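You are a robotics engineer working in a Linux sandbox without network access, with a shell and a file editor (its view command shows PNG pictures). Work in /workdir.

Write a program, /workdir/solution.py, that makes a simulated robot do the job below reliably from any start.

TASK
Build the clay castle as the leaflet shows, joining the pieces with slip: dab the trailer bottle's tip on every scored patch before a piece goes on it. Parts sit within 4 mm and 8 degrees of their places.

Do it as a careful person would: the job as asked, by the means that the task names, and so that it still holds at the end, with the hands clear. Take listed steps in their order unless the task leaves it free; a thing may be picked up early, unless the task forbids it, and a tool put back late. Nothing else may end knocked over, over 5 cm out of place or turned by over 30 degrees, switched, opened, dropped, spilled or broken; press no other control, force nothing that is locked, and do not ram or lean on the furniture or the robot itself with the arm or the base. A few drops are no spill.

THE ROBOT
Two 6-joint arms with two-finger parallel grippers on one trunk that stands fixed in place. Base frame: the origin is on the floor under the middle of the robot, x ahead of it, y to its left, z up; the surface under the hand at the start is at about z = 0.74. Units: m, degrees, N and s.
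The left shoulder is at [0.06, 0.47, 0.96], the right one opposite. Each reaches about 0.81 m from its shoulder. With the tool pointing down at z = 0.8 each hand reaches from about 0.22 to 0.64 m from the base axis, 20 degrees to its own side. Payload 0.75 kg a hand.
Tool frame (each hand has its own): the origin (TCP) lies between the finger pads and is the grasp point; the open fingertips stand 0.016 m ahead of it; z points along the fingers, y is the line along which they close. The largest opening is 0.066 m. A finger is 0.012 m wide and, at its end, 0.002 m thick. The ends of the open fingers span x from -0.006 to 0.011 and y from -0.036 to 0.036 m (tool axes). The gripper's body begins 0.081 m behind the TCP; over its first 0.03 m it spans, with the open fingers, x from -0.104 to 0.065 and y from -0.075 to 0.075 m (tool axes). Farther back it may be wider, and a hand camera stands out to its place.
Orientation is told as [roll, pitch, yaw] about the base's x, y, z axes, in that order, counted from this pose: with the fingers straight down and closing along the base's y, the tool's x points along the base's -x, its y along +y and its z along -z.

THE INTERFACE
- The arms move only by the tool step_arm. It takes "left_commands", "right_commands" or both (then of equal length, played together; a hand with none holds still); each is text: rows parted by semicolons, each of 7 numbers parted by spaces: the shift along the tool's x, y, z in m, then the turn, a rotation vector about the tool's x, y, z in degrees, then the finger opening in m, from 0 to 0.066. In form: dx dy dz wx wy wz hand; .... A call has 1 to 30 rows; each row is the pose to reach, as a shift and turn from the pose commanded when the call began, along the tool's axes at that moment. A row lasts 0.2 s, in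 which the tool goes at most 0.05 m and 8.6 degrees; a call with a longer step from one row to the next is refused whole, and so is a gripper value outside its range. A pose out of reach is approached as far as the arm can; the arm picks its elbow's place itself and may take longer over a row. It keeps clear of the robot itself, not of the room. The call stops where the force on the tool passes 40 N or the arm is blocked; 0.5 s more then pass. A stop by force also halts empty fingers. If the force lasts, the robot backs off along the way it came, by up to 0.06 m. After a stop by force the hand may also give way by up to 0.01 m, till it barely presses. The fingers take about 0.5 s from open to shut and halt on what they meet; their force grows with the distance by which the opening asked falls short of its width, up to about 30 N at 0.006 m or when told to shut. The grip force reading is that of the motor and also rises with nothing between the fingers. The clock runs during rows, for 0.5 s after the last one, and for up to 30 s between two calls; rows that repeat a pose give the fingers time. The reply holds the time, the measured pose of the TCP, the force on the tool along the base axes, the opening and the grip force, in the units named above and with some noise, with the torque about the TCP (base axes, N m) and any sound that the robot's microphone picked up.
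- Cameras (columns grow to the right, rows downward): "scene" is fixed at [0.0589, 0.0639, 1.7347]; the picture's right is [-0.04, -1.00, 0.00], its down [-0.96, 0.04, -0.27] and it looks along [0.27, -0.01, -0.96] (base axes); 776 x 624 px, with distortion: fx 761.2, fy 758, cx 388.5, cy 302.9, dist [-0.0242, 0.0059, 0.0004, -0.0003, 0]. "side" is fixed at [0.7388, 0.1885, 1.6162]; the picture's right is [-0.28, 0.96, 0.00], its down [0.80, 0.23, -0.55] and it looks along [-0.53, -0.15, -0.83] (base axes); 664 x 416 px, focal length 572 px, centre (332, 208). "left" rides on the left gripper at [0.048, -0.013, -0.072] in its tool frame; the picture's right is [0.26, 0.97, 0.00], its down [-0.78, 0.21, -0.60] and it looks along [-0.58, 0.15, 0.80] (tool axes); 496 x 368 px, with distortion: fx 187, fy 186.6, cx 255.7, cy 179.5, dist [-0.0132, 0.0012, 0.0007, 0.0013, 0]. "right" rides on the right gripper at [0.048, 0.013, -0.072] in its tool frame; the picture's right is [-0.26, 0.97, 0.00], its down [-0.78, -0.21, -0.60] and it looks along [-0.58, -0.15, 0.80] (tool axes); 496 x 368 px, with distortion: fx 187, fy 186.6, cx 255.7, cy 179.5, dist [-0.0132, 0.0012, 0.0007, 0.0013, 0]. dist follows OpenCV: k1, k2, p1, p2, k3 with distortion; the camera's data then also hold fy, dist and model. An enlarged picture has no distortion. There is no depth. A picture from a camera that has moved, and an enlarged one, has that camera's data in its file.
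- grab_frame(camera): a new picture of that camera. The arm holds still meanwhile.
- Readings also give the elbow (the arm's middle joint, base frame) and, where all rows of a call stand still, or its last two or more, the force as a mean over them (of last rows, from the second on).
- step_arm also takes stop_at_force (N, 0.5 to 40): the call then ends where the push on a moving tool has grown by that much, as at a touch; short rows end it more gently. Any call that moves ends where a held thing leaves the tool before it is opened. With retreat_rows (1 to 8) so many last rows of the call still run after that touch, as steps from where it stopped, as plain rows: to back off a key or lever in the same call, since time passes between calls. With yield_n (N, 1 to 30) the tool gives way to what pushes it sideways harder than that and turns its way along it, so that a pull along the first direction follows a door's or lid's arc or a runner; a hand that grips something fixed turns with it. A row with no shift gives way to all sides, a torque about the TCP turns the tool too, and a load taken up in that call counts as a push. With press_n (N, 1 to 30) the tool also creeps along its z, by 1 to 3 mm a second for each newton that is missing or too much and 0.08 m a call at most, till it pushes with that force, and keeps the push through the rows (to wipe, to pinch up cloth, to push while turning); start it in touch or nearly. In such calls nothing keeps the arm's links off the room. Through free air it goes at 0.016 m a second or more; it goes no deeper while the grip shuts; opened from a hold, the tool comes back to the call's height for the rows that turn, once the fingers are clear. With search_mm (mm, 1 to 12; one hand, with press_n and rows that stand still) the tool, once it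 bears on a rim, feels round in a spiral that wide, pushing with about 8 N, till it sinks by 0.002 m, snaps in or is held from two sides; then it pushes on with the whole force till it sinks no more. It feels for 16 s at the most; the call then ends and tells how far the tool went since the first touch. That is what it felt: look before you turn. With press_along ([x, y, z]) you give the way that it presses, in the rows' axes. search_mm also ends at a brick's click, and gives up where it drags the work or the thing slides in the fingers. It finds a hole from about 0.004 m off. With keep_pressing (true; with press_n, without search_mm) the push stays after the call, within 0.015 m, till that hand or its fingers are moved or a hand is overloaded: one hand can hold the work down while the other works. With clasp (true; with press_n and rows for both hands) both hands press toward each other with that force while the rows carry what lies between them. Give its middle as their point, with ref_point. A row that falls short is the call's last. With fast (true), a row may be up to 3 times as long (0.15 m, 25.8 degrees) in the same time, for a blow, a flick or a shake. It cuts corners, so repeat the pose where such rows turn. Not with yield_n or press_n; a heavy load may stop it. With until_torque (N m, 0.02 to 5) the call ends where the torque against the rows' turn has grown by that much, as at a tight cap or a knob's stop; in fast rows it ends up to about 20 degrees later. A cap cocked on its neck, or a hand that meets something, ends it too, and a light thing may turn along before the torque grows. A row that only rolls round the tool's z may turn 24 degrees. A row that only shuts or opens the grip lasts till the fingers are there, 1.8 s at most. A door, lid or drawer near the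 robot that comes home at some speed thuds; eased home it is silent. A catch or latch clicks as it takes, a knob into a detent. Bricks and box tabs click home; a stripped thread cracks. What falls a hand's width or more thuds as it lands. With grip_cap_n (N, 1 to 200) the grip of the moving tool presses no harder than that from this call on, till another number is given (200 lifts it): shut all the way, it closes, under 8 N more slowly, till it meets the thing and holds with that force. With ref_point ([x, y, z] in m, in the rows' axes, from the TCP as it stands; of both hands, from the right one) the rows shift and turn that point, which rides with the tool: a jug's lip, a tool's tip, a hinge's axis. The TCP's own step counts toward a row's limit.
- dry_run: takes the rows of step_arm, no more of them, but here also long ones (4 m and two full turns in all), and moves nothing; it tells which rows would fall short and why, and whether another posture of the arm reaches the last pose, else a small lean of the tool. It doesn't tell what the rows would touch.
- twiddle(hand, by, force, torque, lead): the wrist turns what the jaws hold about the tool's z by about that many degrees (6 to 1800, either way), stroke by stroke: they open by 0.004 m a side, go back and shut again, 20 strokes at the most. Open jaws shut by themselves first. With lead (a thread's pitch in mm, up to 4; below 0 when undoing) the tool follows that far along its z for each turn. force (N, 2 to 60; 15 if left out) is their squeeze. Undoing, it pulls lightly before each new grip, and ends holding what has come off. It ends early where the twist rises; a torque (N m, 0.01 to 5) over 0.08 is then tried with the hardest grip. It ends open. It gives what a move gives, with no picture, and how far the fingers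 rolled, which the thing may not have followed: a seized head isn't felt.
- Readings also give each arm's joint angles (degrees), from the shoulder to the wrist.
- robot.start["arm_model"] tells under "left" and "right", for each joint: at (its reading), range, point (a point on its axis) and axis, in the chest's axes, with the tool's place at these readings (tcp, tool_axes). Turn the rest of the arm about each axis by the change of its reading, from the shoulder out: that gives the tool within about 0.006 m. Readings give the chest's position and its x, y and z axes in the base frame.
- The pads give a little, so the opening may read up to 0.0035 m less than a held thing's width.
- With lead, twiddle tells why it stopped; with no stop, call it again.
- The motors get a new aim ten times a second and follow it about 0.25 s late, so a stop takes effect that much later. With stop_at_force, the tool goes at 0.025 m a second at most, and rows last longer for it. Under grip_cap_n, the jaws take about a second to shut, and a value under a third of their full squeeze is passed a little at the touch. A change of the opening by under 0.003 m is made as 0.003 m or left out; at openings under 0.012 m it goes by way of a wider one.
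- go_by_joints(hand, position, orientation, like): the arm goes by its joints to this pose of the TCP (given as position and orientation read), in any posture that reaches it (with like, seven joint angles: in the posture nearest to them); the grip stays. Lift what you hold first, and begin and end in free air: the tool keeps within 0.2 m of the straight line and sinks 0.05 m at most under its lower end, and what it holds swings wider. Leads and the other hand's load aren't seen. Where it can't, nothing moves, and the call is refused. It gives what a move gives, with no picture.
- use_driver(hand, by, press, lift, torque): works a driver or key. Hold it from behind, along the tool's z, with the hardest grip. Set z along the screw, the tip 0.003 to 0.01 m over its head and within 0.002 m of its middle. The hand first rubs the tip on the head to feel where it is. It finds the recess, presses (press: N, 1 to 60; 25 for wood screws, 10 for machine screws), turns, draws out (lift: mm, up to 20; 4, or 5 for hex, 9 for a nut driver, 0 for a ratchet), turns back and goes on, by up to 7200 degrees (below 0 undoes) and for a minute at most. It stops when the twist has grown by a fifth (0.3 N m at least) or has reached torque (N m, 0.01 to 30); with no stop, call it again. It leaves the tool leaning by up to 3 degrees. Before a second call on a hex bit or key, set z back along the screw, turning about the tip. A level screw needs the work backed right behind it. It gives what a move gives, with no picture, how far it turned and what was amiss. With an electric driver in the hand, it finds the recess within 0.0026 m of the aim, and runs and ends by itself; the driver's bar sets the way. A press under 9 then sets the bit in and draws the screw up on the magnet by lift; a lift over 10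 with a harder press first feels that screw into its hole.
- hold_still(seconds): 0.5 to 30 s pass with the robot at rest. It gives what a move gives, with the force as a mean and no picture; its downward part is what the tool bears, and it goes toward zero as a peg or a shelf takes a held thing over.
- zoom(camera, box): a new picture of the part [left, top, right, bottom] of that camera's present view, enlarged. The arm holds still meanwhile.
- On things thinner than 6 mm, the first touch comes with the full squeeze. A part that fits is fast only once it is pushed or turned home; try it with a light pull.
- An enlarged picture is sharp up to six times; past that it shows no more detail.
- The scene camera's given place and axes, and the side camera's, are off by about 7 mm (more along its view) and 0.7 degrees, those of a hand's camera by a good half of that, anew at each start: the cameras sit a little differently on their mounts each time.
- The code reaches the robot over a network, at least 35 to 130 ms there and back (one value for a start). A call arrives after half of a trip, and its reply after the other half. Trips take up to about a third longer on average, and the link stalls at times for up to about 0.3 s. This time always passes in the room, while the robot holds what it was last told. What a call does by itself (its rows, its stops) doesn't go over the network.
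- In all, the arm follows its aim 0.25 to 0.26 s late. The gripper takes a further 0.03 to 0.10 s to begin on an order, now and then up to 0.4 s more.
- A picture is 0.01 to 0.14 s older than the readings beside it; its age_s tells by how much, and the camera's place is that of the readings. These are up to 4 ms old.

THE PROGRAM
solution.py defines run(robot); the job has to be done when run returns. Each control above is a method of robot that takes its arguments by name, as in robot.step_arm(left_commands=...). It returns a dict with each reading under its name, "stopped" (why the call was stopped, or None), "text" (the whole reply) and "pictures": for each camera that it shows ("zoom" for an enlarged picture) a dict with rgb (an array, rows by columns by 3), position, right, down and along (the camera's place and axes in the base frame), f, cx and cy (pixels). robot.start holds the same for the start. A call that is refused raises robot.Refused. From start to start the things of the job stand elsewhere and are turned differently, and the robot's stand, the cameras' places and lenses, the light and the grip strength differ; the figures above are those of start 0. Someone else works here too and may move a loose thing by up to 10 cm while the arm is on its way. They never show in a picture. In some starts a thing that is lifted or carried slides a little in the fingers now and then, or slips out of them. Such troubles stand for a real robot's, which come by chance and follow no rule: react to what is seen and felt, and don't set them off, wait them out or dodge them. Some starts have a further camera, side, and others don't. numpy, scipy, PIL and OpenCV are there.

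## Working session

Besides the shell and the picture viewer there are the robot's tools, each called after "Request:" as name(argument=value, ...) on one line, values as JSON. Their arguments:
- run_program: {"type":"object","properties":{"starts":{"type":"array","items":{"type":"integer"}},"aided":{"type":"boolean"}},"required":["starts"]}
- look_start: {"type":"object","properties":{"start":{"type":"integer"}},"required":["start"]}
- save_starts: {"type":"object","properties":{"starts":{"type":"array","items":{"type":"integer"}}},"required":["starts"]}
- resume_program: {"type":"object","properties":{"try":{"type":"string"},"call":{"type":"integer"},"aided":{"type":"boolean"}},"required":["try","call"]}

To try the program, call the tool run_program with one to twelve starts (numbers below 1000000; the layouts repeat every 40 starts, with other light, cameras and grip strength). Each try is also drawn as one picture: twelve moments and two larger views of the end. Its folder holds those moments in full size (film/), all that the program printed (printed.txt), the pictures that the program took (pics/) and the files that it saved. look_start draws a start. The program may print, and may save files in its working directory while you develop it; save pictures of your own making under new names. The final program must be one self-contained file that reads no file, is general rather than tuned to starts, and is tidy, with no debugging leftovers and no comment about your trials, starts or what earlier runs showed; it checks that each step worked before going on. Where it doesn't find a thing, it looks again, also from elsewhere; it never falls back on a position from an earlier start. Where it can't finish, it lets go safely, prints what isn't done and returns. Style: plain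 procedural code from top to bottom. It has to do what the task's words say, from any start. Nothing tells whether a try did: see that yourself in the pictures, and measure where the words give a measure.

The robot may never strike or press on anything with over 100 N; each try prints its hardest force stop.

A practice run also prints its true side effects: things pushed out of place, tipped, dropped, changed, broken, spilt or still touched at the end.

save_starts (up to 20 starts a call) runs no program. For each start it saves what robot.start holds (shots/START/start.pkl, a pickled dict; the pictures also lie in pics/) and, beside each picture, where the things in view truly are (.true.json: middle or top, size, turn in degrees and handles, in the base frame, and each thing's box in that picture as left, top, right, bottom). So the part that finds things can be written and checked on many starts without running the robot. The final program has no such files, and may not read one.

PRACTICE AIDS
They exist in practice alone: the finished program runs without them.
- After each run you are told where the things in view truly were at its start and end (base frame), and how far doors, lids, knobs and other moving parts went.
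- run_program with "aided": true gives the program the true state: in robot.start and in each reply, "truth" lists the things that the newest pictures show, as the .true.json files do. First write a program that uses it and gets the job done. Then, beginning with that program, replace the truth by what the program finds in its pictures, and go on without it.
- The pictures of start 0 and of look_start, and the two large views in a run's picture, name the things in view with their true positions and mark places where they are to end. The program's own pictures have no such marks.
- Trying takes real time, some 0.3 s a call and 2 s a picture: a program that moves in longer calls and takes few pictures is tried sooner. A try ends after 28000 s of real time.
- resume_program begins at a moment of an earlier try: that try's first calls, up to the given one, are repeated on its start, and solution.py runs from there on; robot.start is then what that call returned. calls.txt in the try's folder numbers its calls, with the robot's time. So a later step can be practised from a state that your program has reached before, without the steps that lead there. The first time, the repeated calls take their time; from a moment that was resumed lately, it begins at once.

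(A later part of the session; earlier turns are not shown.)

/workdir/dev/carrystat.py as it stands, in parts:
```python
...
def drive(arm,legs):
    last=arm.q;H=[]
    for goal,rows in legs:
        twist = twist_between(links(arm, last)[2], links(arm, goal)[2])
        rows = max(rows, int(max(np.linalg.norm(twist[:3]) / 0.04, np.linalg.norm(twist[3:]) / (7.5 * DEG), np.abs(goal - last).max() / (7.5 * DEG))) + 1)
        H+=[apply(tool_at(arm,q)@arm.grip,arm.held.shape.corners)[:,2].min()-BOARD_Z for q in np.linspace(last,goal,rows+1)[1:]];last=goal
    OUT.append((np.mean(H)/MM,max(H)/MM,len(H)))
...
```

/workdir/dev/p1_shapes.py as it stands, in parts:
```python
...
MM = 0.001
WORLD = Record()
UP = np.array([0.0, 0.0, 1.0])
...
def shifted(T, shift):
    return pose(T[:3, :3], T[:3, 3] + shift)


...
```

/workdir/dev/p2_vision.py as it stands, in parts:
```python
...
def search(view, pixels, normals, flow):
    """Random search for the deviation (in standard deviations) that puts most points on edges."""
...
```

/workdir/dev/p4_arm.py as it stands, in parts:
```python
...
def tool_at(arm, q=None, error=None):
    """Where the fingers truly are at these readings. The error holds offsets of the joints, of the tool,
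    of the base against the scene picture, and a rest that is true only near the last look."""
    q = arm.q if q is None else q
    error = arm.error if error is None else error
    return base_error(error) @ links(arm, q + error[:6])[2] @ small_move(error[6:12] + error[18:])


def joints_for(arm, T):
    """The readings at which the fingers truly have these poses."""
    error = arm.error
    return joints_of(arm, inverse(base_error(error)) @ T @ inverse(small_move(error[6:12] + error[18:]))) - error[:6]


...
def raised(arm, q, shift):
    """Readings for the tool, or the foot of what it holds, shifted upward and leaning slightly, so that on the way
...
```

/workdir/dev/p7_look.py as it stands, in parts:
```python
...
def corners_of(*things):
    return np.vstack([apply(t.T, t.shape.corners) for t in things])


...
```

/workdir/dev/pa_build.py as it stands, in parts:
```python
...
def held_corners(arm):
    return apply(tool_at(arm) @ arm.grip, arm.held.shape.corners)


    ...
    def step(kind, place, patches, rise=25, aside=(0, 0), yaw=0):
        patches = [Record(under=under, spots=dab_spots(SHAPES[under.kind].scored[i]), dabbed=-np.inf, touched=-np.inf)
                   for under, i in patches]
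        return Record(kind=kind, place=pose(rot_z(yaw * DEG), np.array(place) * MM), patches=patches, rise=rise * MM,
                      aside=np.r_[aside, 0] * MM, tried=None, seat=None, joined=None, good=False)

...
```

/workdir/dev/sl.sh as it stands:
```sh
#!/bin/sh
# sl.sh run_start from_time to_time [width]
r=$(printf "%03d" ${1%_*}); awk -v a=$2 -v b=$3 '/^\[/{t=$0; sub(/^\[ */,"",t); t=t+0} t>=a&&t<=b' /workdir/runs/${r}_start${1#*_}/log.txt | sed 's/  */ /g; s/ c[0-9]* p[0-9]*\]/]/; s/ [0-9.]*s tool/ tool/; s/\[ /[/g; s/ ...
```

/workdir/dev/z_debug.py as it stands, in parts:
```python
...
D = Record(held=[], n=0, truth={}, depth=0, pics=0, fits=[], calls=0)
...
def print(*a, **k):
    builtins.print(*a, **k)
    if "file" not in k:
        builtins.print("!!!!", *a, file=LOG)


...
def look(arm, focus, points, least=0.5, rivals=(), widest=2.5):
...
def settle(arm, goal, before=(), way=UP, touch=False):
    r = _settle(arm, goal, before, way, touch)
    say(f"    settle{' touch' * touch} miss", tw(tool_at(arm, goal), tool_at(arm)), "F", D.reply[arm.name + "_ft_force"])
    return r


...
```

View /tmp/a.png

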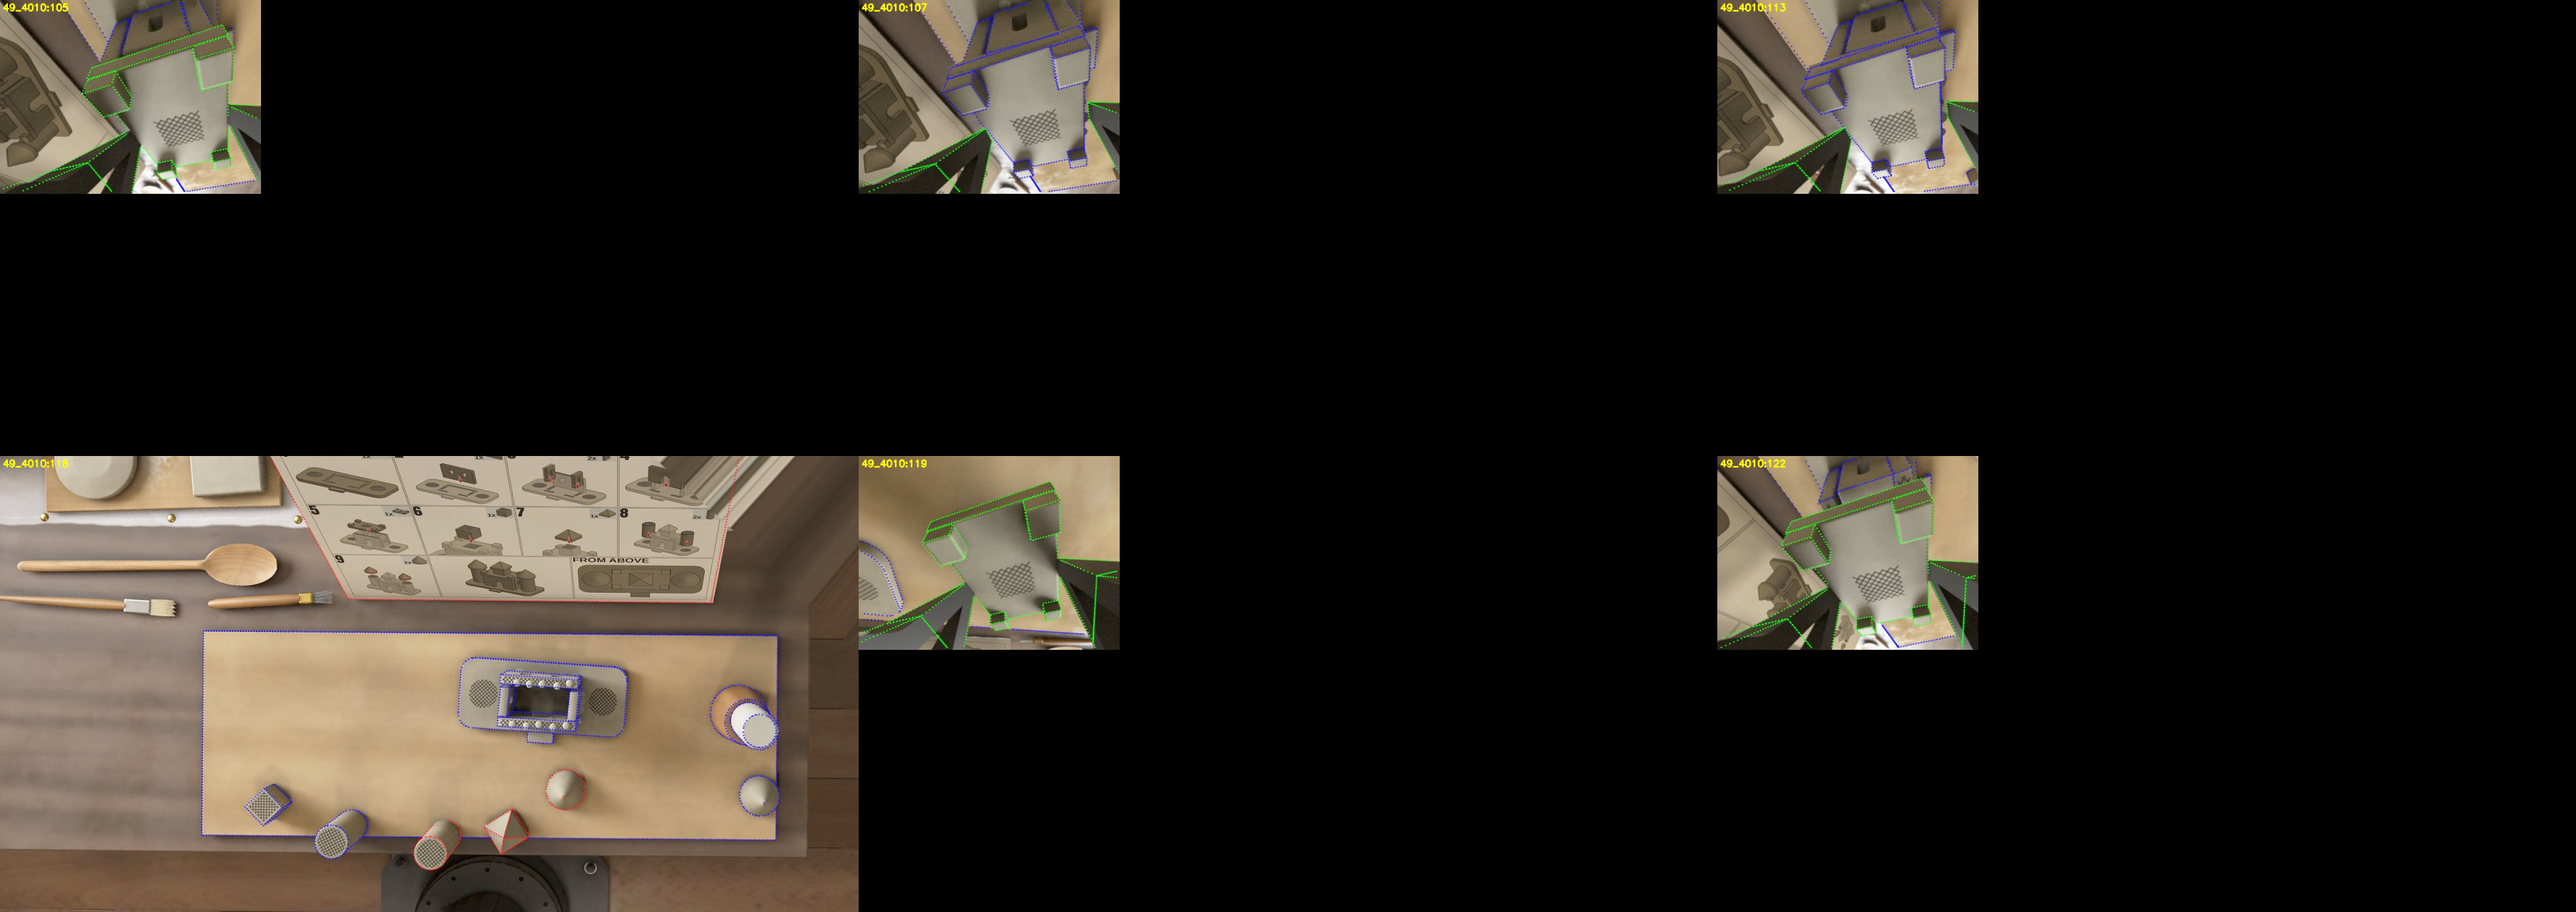

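```bash
cd /workdir; cat dev/x7.py; cat dev/z_resume.py; cat dev/x5.py | head -40
```

```text
_join = join
D.first = {}


def join(arm, step):
    _join(arm, step)
    steps = [s for r in WORLD.rounds for s in r]
    k = [s is step for s in steps].index(True)
    print("JOIN", k, step.kind, "age", [round(step.joined - p.dabbed) for p in step.patches],
          "first", [round(step.joined - D.first[id(p)]) for p in step.patches])
    if k in (1, 7, 9):
        wait_till(WORLD.time + 170)


_dab_patch = dab_patch


def dab_patch(arm, patch):
    D.first.setdefault(id(patch), WORLD.time + 8)
    return _dab_patch(arm, patch)


def build_round(steps):
    say("ROUND", [s.kind for s in steps])
    _build_round(steps)
    for s in steps:
        if s.joined and s.patches[0].dabbed > D.first[id(s.patches[0])] + 100:
            pull_test(s)


def restore_from(robot, path):
    class U(pickle.Unpickler):
        def persistent_load(s, p):
            return {'robot': lambda: robot, 'shape': lambda: SHAPES[p[1]], 'rgb': lambda: None,
                    'fixed': lambda: {'platform': PLATFORM, 'table': TABLE}[p[1]]}[p[0]]()

        def find_class(s, module, name):
            return Record if name in ("Record", "SimpleNamespace") else super().find_class(module, name)
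    raw = open(path, "rb").read()
    if "/W" not in path:
        raw = pickle.loads(raw)[0]
    w, extra = U(io.BytesIO(raw)).load()
    vars(WORLD).clear()
    vars(WORLD).update(w)
    SHAPES["floor"] = WORLD.floor.shape
    return extra


def run(robot):
    robot = DRobot(robot)
    restore_from(robot, "/workdir/runs/045_start2072/" + WFILE)
    for step in WORLD.rounds[0][::-1]:
        print(step.kind, "age at join", [round(step.joined - p.dabbed) for p in step.patches])
        try:
            pull_test(step)
        except Trouble as t:
            print(t)
WFILE = "W0345.pkl"
```

```bash
cd /workdir; cat > dev/x8.py <<'EOF'


_join, _touch_down = join, touch_down
D.test = False


def join(arm, step):
    D.test = not hasattr(step, "tested")
    step.tested = True
    try:
        _join(arm, step)
    finally:
        D.test = False


def touch_down(arm, tool, before=()):
    if not D.test:
        return _touch_down(arm, tool, before)
    D.test = False
    out = []

    def state(name):
        tr = WORLD.robot.grab_frame(camera="scene")["truth"]
        f = [t for t in tr if t["name"] == "castle floor"]
        if not f:
            tr = WORLD.robot.grab_frame(camera=arm.name)["truth"]
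            f = [t for t in tr if t["name"] == "castle floor"]
        c = np.array(f[0]["centre"]) * 1000 if f else np.full(3, np.nan)
        if not out:
            out.append(c)
        else:
            out.append("%s tool %.0f floor %s" % (name, (tool_at(arm)[2, 3] - tool[2, 3]) / MM, np.round(c - out[0]).astype(int)))
    state("")
    h = _touch_down(arm, tool, before)
    state("touch")
    drive(arm, [(raised(arm, joints_for(arm, shifted(tool, -2.5 * MM * UP)), 12 * MM * UP), 3)])
    state("up")
    drive(arm, [(joints_for(arm, shifted(tool, 22 * MM * UP)), 3)])
    state("high")
    settle(arm, joints_for(arm, shifted(tool, 6 * MM * UP)))
    state("hover")
    print("TACK", arm.held.kind, "|".join(out[1:]))
    look(arm, [], np.vstack([held_corners(arm), corners_of(WORLD.floor)]), 0.55)
    return _touch_down(arm, tool, before)
EOF
./build.sh dev/z_debug.py dev/x8.py; cat build.sh
```

```text
2803 solution.py
#!/bin/sh
# build.sh [dev part...] : concatenate the parts into solution.py
cd /workdir; cat dev/p[0-9a]_*.py "$@" > solution.py; python3 -m py_compile solution.py && wc -l solution.py
```

Request:
run_program(starts=[4010,4026], aided=true)

```text
start 4010: the program ran to its end; ended at 1305 s after 784 calls; force stops 0; side effects: none; picture: runs/050_start4010/film.png
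truly, at the start (base frame, m): castle floor middle [0.523, -0.095, 0.753], turned -90.0 degrees; gate wall middle [0.478, 0.095, 0.776], turned -90.0 degrees; window wall middle [0.55, 0.08, 0.776], turned -90.0 degrees; short wall middle [0.522, 0.198, 0.776], turned 144.0 degrees; round tower middle [0.355, -0.045, 0.783], turned -95.0 degrees; cone roof middle [0.41, -0.184, 0.769], turned -13.0 degrees; short wall middle [0.45, 0.214, 0.776], turned -6.0 degrees; round tower middle [0.366, 0.061, 0.783], turned 162.0 degrees; cone roof middle [0.405, -0.405, 0.769], turned -70.0 degrees; battlement roof middle [0.509, -0.26, 0.758], turned 79.0 degrees; square turret middle [0.393, 0.151, 0.762], turned -45.0 degrees; pyramid spire middle [0.362, -0.117, 0.765], turned -58.0 degrees; clay pieces board middle [0.47, -0.095, 0.744], turned -90.0 degrees; slip trailer bottle middle [0.5, -0.38, 0.829], turned -90.0 degrees; wire scoring tool middle [0.623, 0.159, 0.746], turned -86.0 degrees; trailer stand middle [0.5, -0.38, 0.786], turned -90.0 degrees
truly, at the end (base frame, m): castle floor middle [0.511, -0.111, 0.753], turned -88.0 degrees; gate wall middle [0.495, -0.111, 0.786], turned -88.0 degrees; window wall middle [0.54, -0.109, 0.786], turned -88.0 degrees; short wall middle [0.516, -0.073, 0.786], turned 1.0 degrees; round tower middle [0.515, -0.043, 0.794], turned -156.0 degrees; cone roof middle [0.514, -0.043, 0.849], turned -27.0 degrees; short wall middle [0.518, -0.146, 0.786], turned -179.0 degrees; round tower middle [0.521, -0.178, 0.793], turned -152.0 degrees; cone roof middle [0.522, -0.178, 0.849], turned -56.0 degrees; battlement roof middle [0.517, -0.108, 0.823], turned -88.0 degrees; square turret middle [0.517, -0.11, 0.838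], turned -88.0 degrees; pyramid spire middle [0.517, -0.11, 0.869], turned -178.0 degrees; slip trailer bottle middle [0.496, -0.382, 0.829], turned -90.0 degrees; trailer stand middle [0.497, -0.382, 0.786], turned -91.0 degrees; black engobe brush middle [0.618, 0.6, 0.746], turned -88.0 degrees
TACK window wall touch tool -1 floor [0 0 0]|up tool 7 floor [0 0 0]|high tool 19 floor [0 0 0]|hover tool 5 floor [0 0 0]
TACK short wall touch tool -1 floor [0 0 0]|up tool 7 floor [ 0 -1  0]|high tool 22 floor [ 0 -1  0]|hover tool 8 floor [ 0 -1  0]
TACK short wall touch tool 1 floor [0 0 0]|up tool 10 floor [0 0 0]|high tool 23 floor [0 0 0]|hover tool 10 floor [0 0 0]
TACK gate wall touch tool 1 floor [0 0 0]|up tool 7 floor [-1  0  0]|high tool 19 floor [-1  0  0]|hover tool 5 floor [-1  0  0]
TACK roof touch tool 0 floor [0 0 0]|up tool 1 floor [-2 -3  2]|high tool 6 floor [-5 -6  7]|hover tool 1 floor [-2 -4  1]
765 s: the right hand lost its hold
TACK spire touch tool -0 floor [0 0 0]|up tool 9 floor [-1 -1  0]|high tool 23 floor [-1 -1  0]|hover tool 7 floor [-1 -1  0]
TACK tower touch tool 0 floor [0 0 0]|up tool 9 floor [0 0 0]|high tool 21 floor [0 0 0]|hover tool 6 floor [0 0 0]
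TACK tower touch tool 1 floor [0 0 0]|up tool 7 floor [ 0 -1  0]|high tool 19 floor [ 0 -1  0]|hover tool 6 floor [ 0 -1  0]
TACK cone touch tool -0 floor [0 0 0]|up tool 8 floor [0 0 0]|high tool 19 floor [0 0 0]|hover tool 7 floor [0 0 0]
TACK cone touch tool 1 floor [0 0 0]|up tool 8 floor [ 0 -1  0]|high tool 20 floor [ 0 -1  0]|hover tool 5 floor [ 0 -1  0]

start 4026: the program ran to its end; ended at 1126 s after 700 calls; force stops 0; side effects: none; picture: runs/050_start4026/film.png
truly, at the start (base frame, m): castle floor middle [0.468, -0.12, 0.753], turned -90.0 degrees; gate wall middle [0.423, 0.07, 0.776], turned -90.0 degrees; window wall middle [0.495, 0.055, 0.776], turned -90.0 degrees; short wall middle [0.411, 0.145, 0.776], turned -52.0 degrees; round tower middle [0.357, 0.106, 0.783], turned -17.0 degrees; cone roof middle [0.32, -0.244, 0.769], turned 139.0 degrees; short wall middle [0.459, 0.036, 0.776], turned -44.0 degrees; round tower middle [0.379, 0.267, 0.757], turned -177.0 degrees; cone roof middle [0.338, -0.386, 0.769], turned -15.0 degrees; battlement roof middle [0.411, -0.287, 0.758], turned -2.0 degrees; square turret middle [0.307, -0.026, 0.762], turned -122.0 degrees; pyramid spire middle [0.31, -0.122, 0.765], turned -102.0 degrees; slip trailer bottle middle [0.445, -0.405, 0.829], turned -90.0 degrees; clay pieces board middle [0.415, -0.12, 0.744], turned -90.0 degrees; wire scoring tool middle [0.573, 0.159, 0.746], turned -86.0 degrees; trailer stand middle [0.445, -0.405, 0.786], turned -90.0 degrees
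truly, at the end (base frame, m): castle floor middle [0.468, -0.125, 0.753], turned -86.0 degrees; gate wall middle [0.453, -0.124, 0.786], turned -86.0 degrees; window wall middle [0.497, -0.122, 0.786], turned -86.0 degrees; short wall middle [0.478, -0.162, 0.786], turned 4.0 degrees; round tower middle [0.47, -0.058, 0.794], turned -148.0 degrees; cone roof middle [0.47, -0.057, 0.849], turned -67.0 degrees; short wall middle [0.472, -0.087, 0.786], turned -177.0 degrees; round tower middle [0.479, -0.193, 0.794], turned 84.0 degrees; cone roof middle [0.48, -0.192, 0.849], turned 49.0 degrees; battlement roof middle [0.476, -0.124, 0.823], turned 93.0 degrees; square turret middle [0.475, -0.124, 0.837], turned -176.0 degrees; pyramid spire middle [0.475, -0.123, 0.868], turned -176.0 degrees; slip trailer bottle middle [0.443, -0.406, 0.829], turned -90.0 degrees; trailer stand middle [0.443, -0.406, 0.786], turned -91.0 degrees; black engobe brush middle [0.568, 0.6, 0.746], turned -88.0 degrees; slip brush middle [0.568, 0.37, 0.746], turned -93.0 degrees
truly, parts that move: right table drawer slides from 0 (shut) to 320 (open) mm: 0 at the start, 0 to 0 on the way, 0 at the end
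TACK window wall touch tool 0 floor [0 0 0]|up tool 10 floor [-1  0  0]|high tool 25 floor [-1  0  0]|hover tool 7 floor [-1  0  0]
TACK short wall touch tool -1 floor [0 0 0]|up tool 9 floor [0 0 0]|high tool 21 floor [0 0 0]|hover tool 6 floor [0 0 0]
TACK short wall touch tool 4 floor [0 0 0]|up tool 8 floor [0 0 0]|high tool 19 floor [ 0 -1  0]|hover tool 5 floor [ 0 -1  0]
TACK gate wall touch tool 0 floor [0 0 0]|up tool 7 floor [0 0 0]|high tool 21 floor [0 0 0]|hover tool 6 floor [0 0 0]
TACK roof touch tool -1 floor [0 0 0]|up tool 8 floor [-1  0  0]|high tool 24 floor [-1  0  0]|hover tool 5 floor [-1  0  0]
TACK turret touch tool -2 floor [0 0 0]|up tool 9 floor [0 0 0]|high tool 21 floor [0 0 0]|hover tool 6 floor [0 0 0]
TACK spire touch tool -1 floor [0 0 0]|up tool 10 floor [-1  0  0]|high tool 23 floor [-1  0  0]|hover tool 5 floor [-1  0  0]
TACK tower touch tool -0 floor [0 0 0]|up tool 8 floor [0 0 0]|high tool 21 floor [0 0 0]|hover tool 7 floor [0 0 0]
TACK tower touch tool 1 floor [0 0 0]|up tool 8 floor [0 0 0]|high tool 20 floor [0 0 0]|hover tool 6 floor [0 0 0]
TACK cone touch tool 1 floor [0 0 0]|up tool 8 floor [0 0 0]|high tool 21 floor [0 0 0]|hover tool 6 floor [0 0 0]
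TACK cone touch tool 1 floor [0 0 0]|up tool 9 floor [0 0 0]|high tool 22 floor [0 0 0]|hover tool 6 floor [0 0 0]
```

```bash
cd /workdir; ls runs/050_start4010 | grep -v '^[LPW][0-9]' ; cat > dev/joinstat.py <<'EOF'
import sys,glob,re,numpy as np,collections
# joinstat.py run run ... : per join: touches, releases, floor shift seen
S=collections.defaultdict(list)
for r in sys.argv[1:]:
  for f in sorted(glob.glob('/workdir/runs/%s_start*/log.txt'%r)):
    cur=None
    for l in open(f):
        m=re.match(r'\[\s*(\d+) c\d+ p\d+\] (.*)',l)
        if l.startswith('!!!!') and cur: cur['trouble']=l[5:50].strip(); cur=None
        if not m: continue
        t,s=int(m[1]),m[2]
        if s.startswith('join '):
            cur=dict(run=f.split('/')[3],t=t,touch=0,rel=0,shift=np.zeros(2),F=[],trouble=''); S[s[5:].strip()].append(cur)
        elif cur is not None:
            if 'touch_down ->' in s: cur['touch']+=1
            elif 'settle touch' in s: cur['F'].append(eval(s.split('F ')[1])[2])
            elif s.strip().startswith('fingers') and not s.strip().startswith('fingers 0.0'): cur['rel']+=1
            elif s.startswith('L') and cur['touch']:
                k=re.search(r' floor\([^)]*\)\[([^\]]*)\]',s)
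                if k: cur['shift']+=np.array(k[1].split(),float)[:2]
            elif s.startswith('measure_castle 1') or s.startswith('pick'): cur=None
for k,v in S.items():
    n=np.array([c['touch'] for c in v]); sh=np.array([np.linalg.norm(c['shift']) for c in v])
    print(k,len(v),'touches',np.bincount(n,minlength=9)[:10],'re-grasped',sum(c['rel']>1 for c in v),'shift pct50/80/95',np.percentile(sh,[50,80,95]).round(1),
          'by touches',[round(float(np.median(sh[n==i])),1) for i in range(1,7) if (n==i).any()])
    for c in v:
        if np.linalg.norm(c['shift'])>4.5 or c['trouble']: print('    ',c['run'],c['t'],'touch',c['touch'],'rel',c['rel'],c['shift'].round(0),'F',np.round(c['F'][:4]),c['trouble'])
EOF
python dev/joinstat.py 041 042 045 048 049
```

```text
Wend.pkl
calls.txt
end.pkl
fault.txt
film
film.png
log.txt
pics
printed.txt
solution.py
window wall 42 touches [ 0 19 11  5  5  2  0  0  0] re-grasped 5 shift pct50/80/95 [0.6 0.9 1.8] by touches [0.4, 0.3, 0.9, 0.9, 1.1]
     048_start3005 227 touch 1 rel 1 [ 0. -0.] F [7.] JOIN 0 window wall age [121] first [121]
     048_start3021 250 touch 5 rel 2 [-1.  1.] F [6. 7. 5. 8.] JOIN 0 window wall age [130] first [130]
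     048_start3049 247 touch 5 rel 1 [-1.  0.] F [4. 2. 3. 4.] JOIN 0 window wall age [129] first [129]
     048_start3072 369 touch 1 rel 1 [-0. -0.] F [5.] JOIN 0 window wall age [119] first [119]
short wall 85 touches [ 4 30 13 12  8  8  3  2  5] re-grasped 21 shift pct50/80/95 [0.5 1.2 2.6] by touches [0.3, 0.9, 0.8, 0.7, 1.3, 1.2]
     041_start112 739 touch 0 rel 0 [0. 0.] F [] 752 s: the short wall cannot be set down ther
     041_start112 787 touch 0 rel 0 [0. 0.] F [] 796 s: the right arm cannot reach there
     041_start112 929 touch 0 rel 0 [0. 0.] F [] 944 s: the short wall cannot be set down ther
     041_start74 298 touch 0 rel 0 [0. 0.] F [] 306 s: the short wall cannot be set down ther
     045_start2049 348 touch 8 rel 1 [0. 0.] F [6. 2. 4. 3.] 395 s: the short wall is not seen on the cast
     048_start3005 255 touch 1 rel 1 [ 0. -0.] F [8.] JOIN 1 short wall age [131] first [131]
     048_start3005 691 touch 8 rel 2 [-3. -1.] F [ 6. 10.  6.  8.] JOIN 2 short wall age [158] first [582]
     048_start3021 298 touch 2 rel 1 [-2.  1.] F [2. 3. 4. 4.] JOIN 1 short wall age [163] first [163]
     048_start3021 701 touch 2 rel 2 [-1. -0.] F [4. 8. 5.] JOIN 2 short wall age [124] first [541]
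     048_start3049 298 touch 2 rel 1 [-0.  0.] F [8. 7.] JOIN 1 short wall age [151] first [151]
     048_start3049 706 touch 2 rel 1 [-1. -1.] F [3. 2.] JOIN 2 short wall age [130] first [546]
     048_start3072 404 touch 7 rel 4 [-2. -1.] F [2. 2. 2. 4.] JOIN 1 short wall age [161] first [161]
     048_start3072 856 touch 4 rel 2 [-1.  0.] F [2. 5. 3. 6.] JOIN 2 short wall age [163] first [582]
     049_start4009 352 touch 6 rel 1 [-1. -0.] F [5. 6. 5. 4.] 384 s: the short wall is not seen on the cast
     049_start4020 337 touch 5 rel 1 [0. 0.] F [6. 4. 8. 5.] 372 s: the short wall is not seen on the cast
     049_start4031 328 touch 8 rel 3 [-4. -3.] F [3. 4. 2. 8.] 
     049_start4032 411 touch 3 rel 3 [-1. -0.] F [2. 2. 2.] 447 s: the fingers did not close on the short
gate wall 49 touches [ 8 19 10  8  0  1  0  0  3] re-grasped 4 shift pct50/80/95 [0.4 0.7 1.5] by touches [0.2, 0.5, 0.6, 0.5]
     048_start3005 754 touch 1 rel 1 [0. 0.] F [6.] JOIN 3 gate wall age [153, 122] first [596, 5
     048_start3021 745 touch 1 rel 1 [0. 0.] F [7.] JOIN 3 gate wall age [135, 105] first [565, 5
     048_start3049 752 touch 1 rel 1 [0. 0.] F [4.] JOIN 3 gate wall age [146, 118] first [577, 5
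     048_start3072 914 touch 1 rel 1 [0. 0.] F [4.] JOIN 3 gate wall age [162, 127] first [607, 5
     049_start4009 416 touch 8 rel 1 [1. 2.] F [3. 4. 5. 3.] 457 s: the gate wall does not settle on its p
     049_start4009 691 touch 8 rel 0 [0. 0.] F [4. 8. 9. 9.] 720 s: the gate wall does not settle on its p
     049_start4009 753 touch 0 rel 0 [0. 0.] F [] 766 s: the gate wall met something on its way
     049_start4009 792 touch 0 rel 0 [0. 0.] F [] 804 s: the gate wall met something on its way
     049_start4009 1132 touch 0 rel 0 [0. 0.] F [] 1142 s: the gate wall met something on its wa
     049_start4009 1168 touch 0 rel 0 [0. 0.] F [] 1178 s: the gate wall met something on its wa
     049_start4009 1206 touch 0 rel 0 [0. 0.] F [] 1218 s: the gate wall met something on its wa
     049_start4009 1243 touch 0 rel 0 [0. 0.] F [] 1254 s: the gate wall met something on its wa
     049_start4009 1570 touch 8 rel 4 [ 9. 14.] F [ 7.  8.  6. 10.] 1616 s: the gate wall does not settle on its
     049_start4009 1649 touch 0 rel 0 [0. 0.] F [] 1659 s: the gate wall met something on its wa
     049_start4009 1696 touch 0 rel 0 [0. 0.] F [] 1707 s: the left arm stopped: stopped in row
     049_start4031 412 touch 1 rel 0 [0. 0.] F [4.] 430 s: the slip for the gate wall has dried
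roof 46 touches [ 8 22  5  1  3  1  1  2  3] re-grasped 4 shift pct50/80/95 [ 0.5  1.8 12.6] by touches [0.3, 0.9, 1.8, 2.3, 4.1, 3.3]
     041_start41 455 touch 0 rel 0 [0. 0.] F [] 458 s: the floor is not where the right hand
     041_start41 487 touch 0 rel 0 [0. 0.] F [] 492 s: the floor is not where the right hand
     041_start41 522 touch 0 rel 0 [0. 0.] F [] 527 s: the floor is not where the right hand
     041_start41 558 touch 0 rel 0 [0. 0.] F [] 563 s: the floor is not where the right hand
     041_start41 655 touch 0 rel 0 [0. 0.] F [] 659 s: the floor is not where the right hand
     041_start41 689 touch 0 rel 0 [0. 0.] F [] 694 s: the floor is not where the right hand
     041_start41 724 touch 0 rel 0 [0. 0.] F [] 728 s: the floor is not where the right hand
     041_start58 506 touch 7 rel 5 [-13.  -5.] F [4. 7. 6. 7.] 
     042_start2001 497 touch 0 rel 0 [0. 0.] F [] 500 s: the right hand lost its hold
     048_start3005 905 touch 1 rel 1 [ 0. -0.] F [8.] JOIN 4 roof age [79, 58] first [79, 58]
     048_start3021 910 touch 1 rel 1 [-0.  0.] F [4.] JOIN 4 roof age [82, 60] first [82, 60]
     048_start3049 952 touch 2 rel 1 [-0.  0.] F [4. 3.] JOIN 4 roof age [86, 66] first [86, 66]
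     049_start4010 573 touch 8 rel 4 [-17. -10.] F [6. 4. 9. 6.] 629 s: the roof does not settle on its place
     049_start4026 519 touch 8 rel 3 [-11.  -1.] F [ 4.  4. 10. 10.] 557 s: the roof does not settle on its place
     049_start4026 589 touch 8 rel 5 [  7. -11.] F [ 4.  8. 10.  5.] 636 s: the roof does not settle on its place
turret 36 touches [ 0 20  7  4  4  1  0  0  0] re-grasped 5 shift pct50/80/95 [0.4 0.9 2.6] by touches [0.3, 0.7, 0.4, 1.0, 5.1]
     045_start2072 804 touch 4 rel 2 [-7. -0.] F [3. 2. 6. 3.] 
     048_start3005 988 touch 1 rel 1 [ 0. -0.] F [6.] JOIN 5 turret age [49] first [49]
     048_start3021 996 touch 2 rel 1 [-0. -0.] F [7. 4.] JOIN 5 turret age [49] first [49]
     048_start3049 1041 touch 2 rel 1 [-0.  1.] F [6. 6.] JOIN 5 turret age [56] first [56]
     049_start4014 627 touch 3 rel 0 [0. 0.] F [13.  3.  5.  9.] 675 s: the turret met nothing where it should
     049_start4026 1036 touch 5 rel 3 [-5. -0.] F [4. 9. 9. 8.] 
spire 38 touches [ 3 15  9  6  3  1  1  0  0] re-grasped 5 shift pct50/80/95 [0.4 1.  2.4] by touches [0.4, 0.4, 0.8, 1.7, 0.7, 6.6]
     042_start2037 808 touch 0 rel 0 [0. 0.] F [] 810 s: the left hand lost its hold
     045_start2072 962 touch 6 rel 3 [-6. -3.] F [5. 3. 4. 4.] 
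     045_start2075 794 touch 0 rel 0 [0. 0.] F [] 798 s: the right hand lost its hold
     048_start3005 1135 touch 1 rel 1 [0. 0.] F [5.] JOIN 6 spire age [88] first [88]
     048_start3021 1168 touch 2 rel 1 [-0. -0.] F [8. 5.] JOIN 6 spire age [104] first [104]
     048_start3049 1195 touch 3 rel 1 [-0.  1.] F [5. 6. 4.] JOIN 6 spire age [95] first [95]
     049_start4003 660 touch 0 rel 0 [0. 0.] F [] 663 s: the right hand lost its hold
tower 74 touches [ 3 27 16 16  6  2  3  0  1] re-grasped 15 shift pct50/80/95 [0.4 0.8 1.2] by touches [0.4, 0.6, 0.7, 0.6, 0.8, 1.7]
     042_start2010 899 touch 0 rel 0 [0. 0.] F [] 902 s: the right hand lost its hold
     045_start2072 1060 touch 8 rel 0 [0. 0.] F [22. 10.  8. 10.] 1097 s: the tower does not settle on its plac
     045_start2072 1246 touch 3 rel 0 [0. 0.] F [19. 23. 25.] 1273 s: the right arm stopped: stopped in row
     045_start2075 1162 touch 0 rel 0 [0. 0.] F [] 1164 s: the right hand lost its hold
     048_start3005 1171 touch 5 rel 2 [ 0. -0.] F [ 7. 11.  9.  8.] JOIN 7 tower age [122] first [122]
     048_start3005 1555 touch 6 rel 1 [-1.  1.] F [7. 7. 6. 4.] JOIN 8 tower age [92] first [494]
     048_start3021 1208 touch 3 rel 1 [0. 1.] F [1. 2. 3.] JOIN 7 tower age [127] first [127]
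     048_start3021 1560 touch 1 rel 1 [-0.  0.] F [4.] JOIN 8 tower age [63] first [452]
     048_start3049 1233 touch 0 rel 0 [0. 0.] F [] 1236 s: the left hand lost its hold
     048_start3049 1255 touch 1 rel 1 [0. 0.] F [2. 4.] JOIN 7 tower age [137] first [137]
     048_start3049 1592 touch 1 rel 1 [ 0. -0.] F [6.] JOIN 8 tower age [64] first [456]
cone 71 touches [ 3 35 25  3  2  2  1  0  0] re-grasped 2 shift pct50/80/95 [0.3 0.5 0.8] by touches [0.3, 0.3, 0.4, 0.7, 0.5, 0.7]
     041_start120 962 touch 0 rel 0 [0. 0.] F [] 965 s: the right hand lost its hold
     041_start73 1088 touch 0 rel 0 [0. 0.] F [] 1091 s: the right hand lost its hold
     048_start3005 1715 touch 1 rel 1 [0. 0.] F [8.] JOIN 9 cone age [62] first [62]
     048_start3005 2115 touch 2 rel 1 [-0. -0.] F [9. 7.] JOIN 10 cone age [70] first [452]
     048_start3021 1697 touch 1 rel 1 [0. 0.] F [4.] JOIN 9 cone age [67] first [67]
     048_start3021 2089 touch 2 rel 1 [-0.  0.] F [7. 8.] JOIN 10 cone age [69] first [448]
     048_start3049 1742 touch 2 rel 1 [-0.  0.] F [6. 7.] JOIN 9 cone age [77] first [77]
     048_start3049 2161 touch 2 rel 1 [-0.  0.] F [4. 4.] JOIN 10 cone age [91] first [478]
     049_start4036 949 touch 0 rel 0 [0. 0.] F [] 952 s: the right hand lost its hold
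```

```bash
cd /workdir/dev; sh sl.sh 49_4009 340 400 200; echo; sh sl.sh 49_4020 325 385 200
```

```text
[345] miss [-2.4 -3.8 0.3][-0.3 0 0.] F [2.3, 1.1, 2.1]
[345] L61 r q0.68 h tool[0 0.9 1.1][0.2 0. 0.1] short wall(160,0.70,0.60)[1. -0.1 -0.][0 0. -0.7]
[347] miss [1.3 -1.9 2.][-0.2 0. -0.3] F [0.9, 1.0, 2.4]
[347] L62 r q0.72 h tool[-0.1 -0.3 0.4][0. 0.1 0.1] short wall(159,0.74,0.69)[-0.1 -0.1 -0.][0 0 -0.]
[350] miss [-0.3 -1.3 -0.9][-0.3 0. -0.3] F [1.6, 1.4, 2.2]
[350] fingers 0.0 -> 9.1
[352] join short wall
[358] L63 r q0.93 h0.90 tool[1.3 -0.2 -0.5][0. -0.1 -0.1] floor(115,0.95,0.80)[-0.8 0.2 0.][0. 0 0.] held(168)[0.1 -0.5 0.5][-1.1 0.3 -0.6] 
[360] miss [-3.4 2.3 -4.3][-0.3 1.5 0.9] F [1.9, 1.3, 1.7]
[360] L64 r q1.10 h0.93 tool[0.3 -0.1 0.1][0. 0 -0.] held(168)[0 0. -0.][-0.1 0. -0.1] 
[363] miss [0. 0.7 -2.5][-0.2 0.4 0.4] F [0.6, -0.6, 1.3]
[363] L65 r q1.10 h0.92 tool[-0.2 0.2 0.1][0. 0. 0.] held(169)[0 0. -0.1][0.1 -0.3 0.1] 
[366] miss [-0.9 0.2 1.7][0.2 0 0.2] F [0.8, 1.5, 1.6]
[366] L66 r q0.94 h0.87 tool[-0.3 0.2 0.3][0. -0.1 0.] held(169)[-0.1 -0.2 0.1][0.3 -0.2 -0.4] 
[368] touch miss [-1. 2.5 1.9][0.1 -0.3 0.2] F [-1.1, -1.6, 4.7]
[368] touch_down -> -0.6 0.0s
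[368] L67 r q0.89 h0.80 tool[-0.3 -0.5 0.2][0 -0.1 0.] held(151)[-0.1 -0.4 -0.8][0.3 0.5 -0.2] 
[371] touch miss [0.2 0.3 2.6][0. -0.1 0.1] F [-1.3, -1.2, 5.7]
[371] touch_down -> 0.1 0.0s
[371] L68 r q0.90 h0.81 tool[-0.1 -0.2 -0.1][0.1 0. -0.] held(151)[-0.2 -0.2 0.][0.1 0. -0.3] 
[373] touch miss [0.1 1.3 2.6][-0.1 -0.3 0.3] F [-0.8, -0.6, 5.1]
[373] touch_down -> 0.1 0.0s
[373] L69 r q0.87 h0.75 tool[0.6 0.1 0.1][0 0 -0.] held(151)[0 0.2 -0.1][0 0 0.3] 
[376] touch miss [0.9 -0.2 3.][0. -0.3 -0.1] F [0.5, 0.2, 4.2]
[376] touch_down -> 0.5 0.0s
[376] L70 r q0.89 h0.77 tool[0.9 1. -0.2][0 0. 0.1] held(170)[0.3 0.1 -0.5][0.1 0.4 0.3] 
[378] touch miss [0.2 -0.5 2.7][-0.1 -0.4 -0.] F [-0.8, -0.8, 4.0]
[378] touch_down -> 0.2 0.0s
[378] L71 r q0.90 h0.80 tool[1.2 0.7 -0.][0. 0.1 -0.] held(167)[-1.4 -0.6 0.9][-0.1 -1.2 -0.9] 
[380] touch miss [-0.1 1. 3.6][0. -0.4 -0.2] F [-1.2, -2.2, 4.3]
[380] touch_down -> 1.1 0.0s
[382] fingers 33.6 -> 33.3
[382] L72 r q0.56 h tool[0. 0.2 0.][0 0.1 -0.] short wall(136,0.83,0.28)[-1.9 -0.4 -0.][0. 0 0.5] floor(282,0.74,0.53)[-1.1 -0.5 -0.][0. 0 -0.] 
[384] L73 r q0.39 h tool[-0.1 -0.1 0.][0. 0 -0.] short wall(130,0.72,0.11)[0. 0. 0.][0. 0. 0.] floor(230,0.84,0.60)[0. 0. 0.][0. 0. 0.] 
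!!!! 384 s: the short wall is not seen on the castle
[384] recover 
[391] P74 0.4s lost [] tipped [('bottle', 0), ('tower', 1)] unknown []
[398] L75 r q1.04 h tool[-1. -0.9 0.8][0 0.1 -0.]
[398] ROUND ['short wall', 'gate wall']
[398] review short wall

[328] miss [-1. -2.3 -1.4][-0.6 0.3 0.1] F [1.3, 0.1, 3.1]
[328] L52 r q0.78 h tool[0.3 0.1 0.][-0.1 0.3 0.1] short wall(201,0.80,0.67)[-0.6 -0.4 1.3][-0.8 0.3 0.6]
[331] miss [0.3 -0.8 -2.6][0.3 -0.1 0.2] F [1.2, 1.7, 1.1]
[333] miss [-0.2 0.2 -0.6][-0.1 0.2 -0.] F [1.7, 1.7, 2.0]
[334] fingers 0.0 -> 9.3
[337] join short wall
[341] L53 r q0.77 h0.94 tool[-0.5 0.1 0.][-0.1 0 -0.1] floor(318,0.79,0.65)[-0.1 0. 0.][-0.1 0. 0.1] held(207)[-0.7 -0.2 1.4][-0.3 0 -0.8] 
[344] miss [-1.5 0. 0.7][0.1 0. 0.3] F [0.7, -0.7, 2.4]
[344] L54 r q0.92 h0.91 tool[0. 0.1 0.1][0.1 0. 0.1] held(207)[0. 0. 0.1][0 0.1 0.] 
[347] miss [0.2 0.2 0.2][0.4 0.2 0.3] F [1.4, 0.9, 1.6]
[347] L55 r q0.90 h0.55/0.78 tool[0.4 0.4 -0.2][-0.1 0. -0.] held(60)[1. 0 -1.2][0.2 1.7 -0.] 
[349] touch miss [0.4 1.2 2.9][-0.1 -0.2 0.] F [-0.6, -0.1, 5.8]
[349] touch_down -> 0.4 0.0s
[349] L56 r q0.93 h0.57/0.86 tool[-0.2 0. -0.2][0. 0.1 -0.1] held(58)[-11.1 0.1 8.7][2.8 -16.2 3.] 
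[352] touch miss [0.5 -1.2 1.1][-0.3 0.1 -0.2] F [1.9, 0.1, 3.9]
[354] touch miss [0.5 -1. 3.2][-0.6 -0.2 -0.6] F [-0.3, -0.3, 7.6]
[354] touch_down -> -1.5 0.0s
[354] L57 r q0.55 h tool[1.5 0.1 -0.5][0 0 -0.1] held(58)[0. 0. 0.][0. 0. 0.] 
[357] touch miss [0.1 -0.9 0.6][-0.6 -0.2 -0.3] F [0.5, -1.2, 4.7]
[359] touch miss [-0.4 -0.2 2.8][-0.7 0. -0.2] F [-1.7, -2.9, 7.1]
[359] touch_down -> -1.9 0.0s
[359] L58 r q0.50 h tool[-0.4 -0.1 0.1][0 0.1 -0.1] held(58)[0. 0. 0.][0. 0. 0.] 
[362] touch miss [0.6 -0.3 0.6][-0.6 -0.1 -0.2] F [-0.8, -2.0, 5.2]
[364] touch miss [-0.7 1.1 2.7][-0.5 -0.3 -0.2] F [0.3, -0.4, 6.1]
[364] touch_down -> -2.0 0.0s
[364] L59 r q0.48 h0.71 tool[-0.7 0.4 0.2][0. 0 0.] held(85)[-0.1 0.6 0.][-0.3 -0.1 1.] 
[366] touch miss [-0.5 -0.4 0.9][-0.7 0.2 -0.3] F [0.5, 0.1, 5.3]
[369] touch miss [-0.4 1.8 2.8][-0.3 -0.5 0.1] F [-0.3, 0.6, 7.5]
[369] touch_down -> -1.9 0.0s
[370] fingers 33.6 -> 33.3
[370] L60 r q0.28 h tool[0 0 0.][0. 0 0.] short wall(67,0.46,0.26)[0. 0. 0.][0. 0. 0.] floor(602,0.30,0.22)[0. 0. 0.][0. 0. 0.] 
[372] L61 r q0.23 h tool[-0.1 -0.1 0.][0. 0 0.] short wall(113,0.56,0.04)[0. 0. 0.][0. 0. 0.] floor(604,0.25,0.24)[0. 0. 0.][0. 0. 0.] 
!!!! 372 s: the short wall is not seen on the castle
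[372] recover 
[378] P62 6.2s lost [] tipped [('bottle', 0), ('spire', 1), ('tower', 97), ('short wall', 32), ('tower', 1), ('cone', 0)] unknown ['short wall']
```

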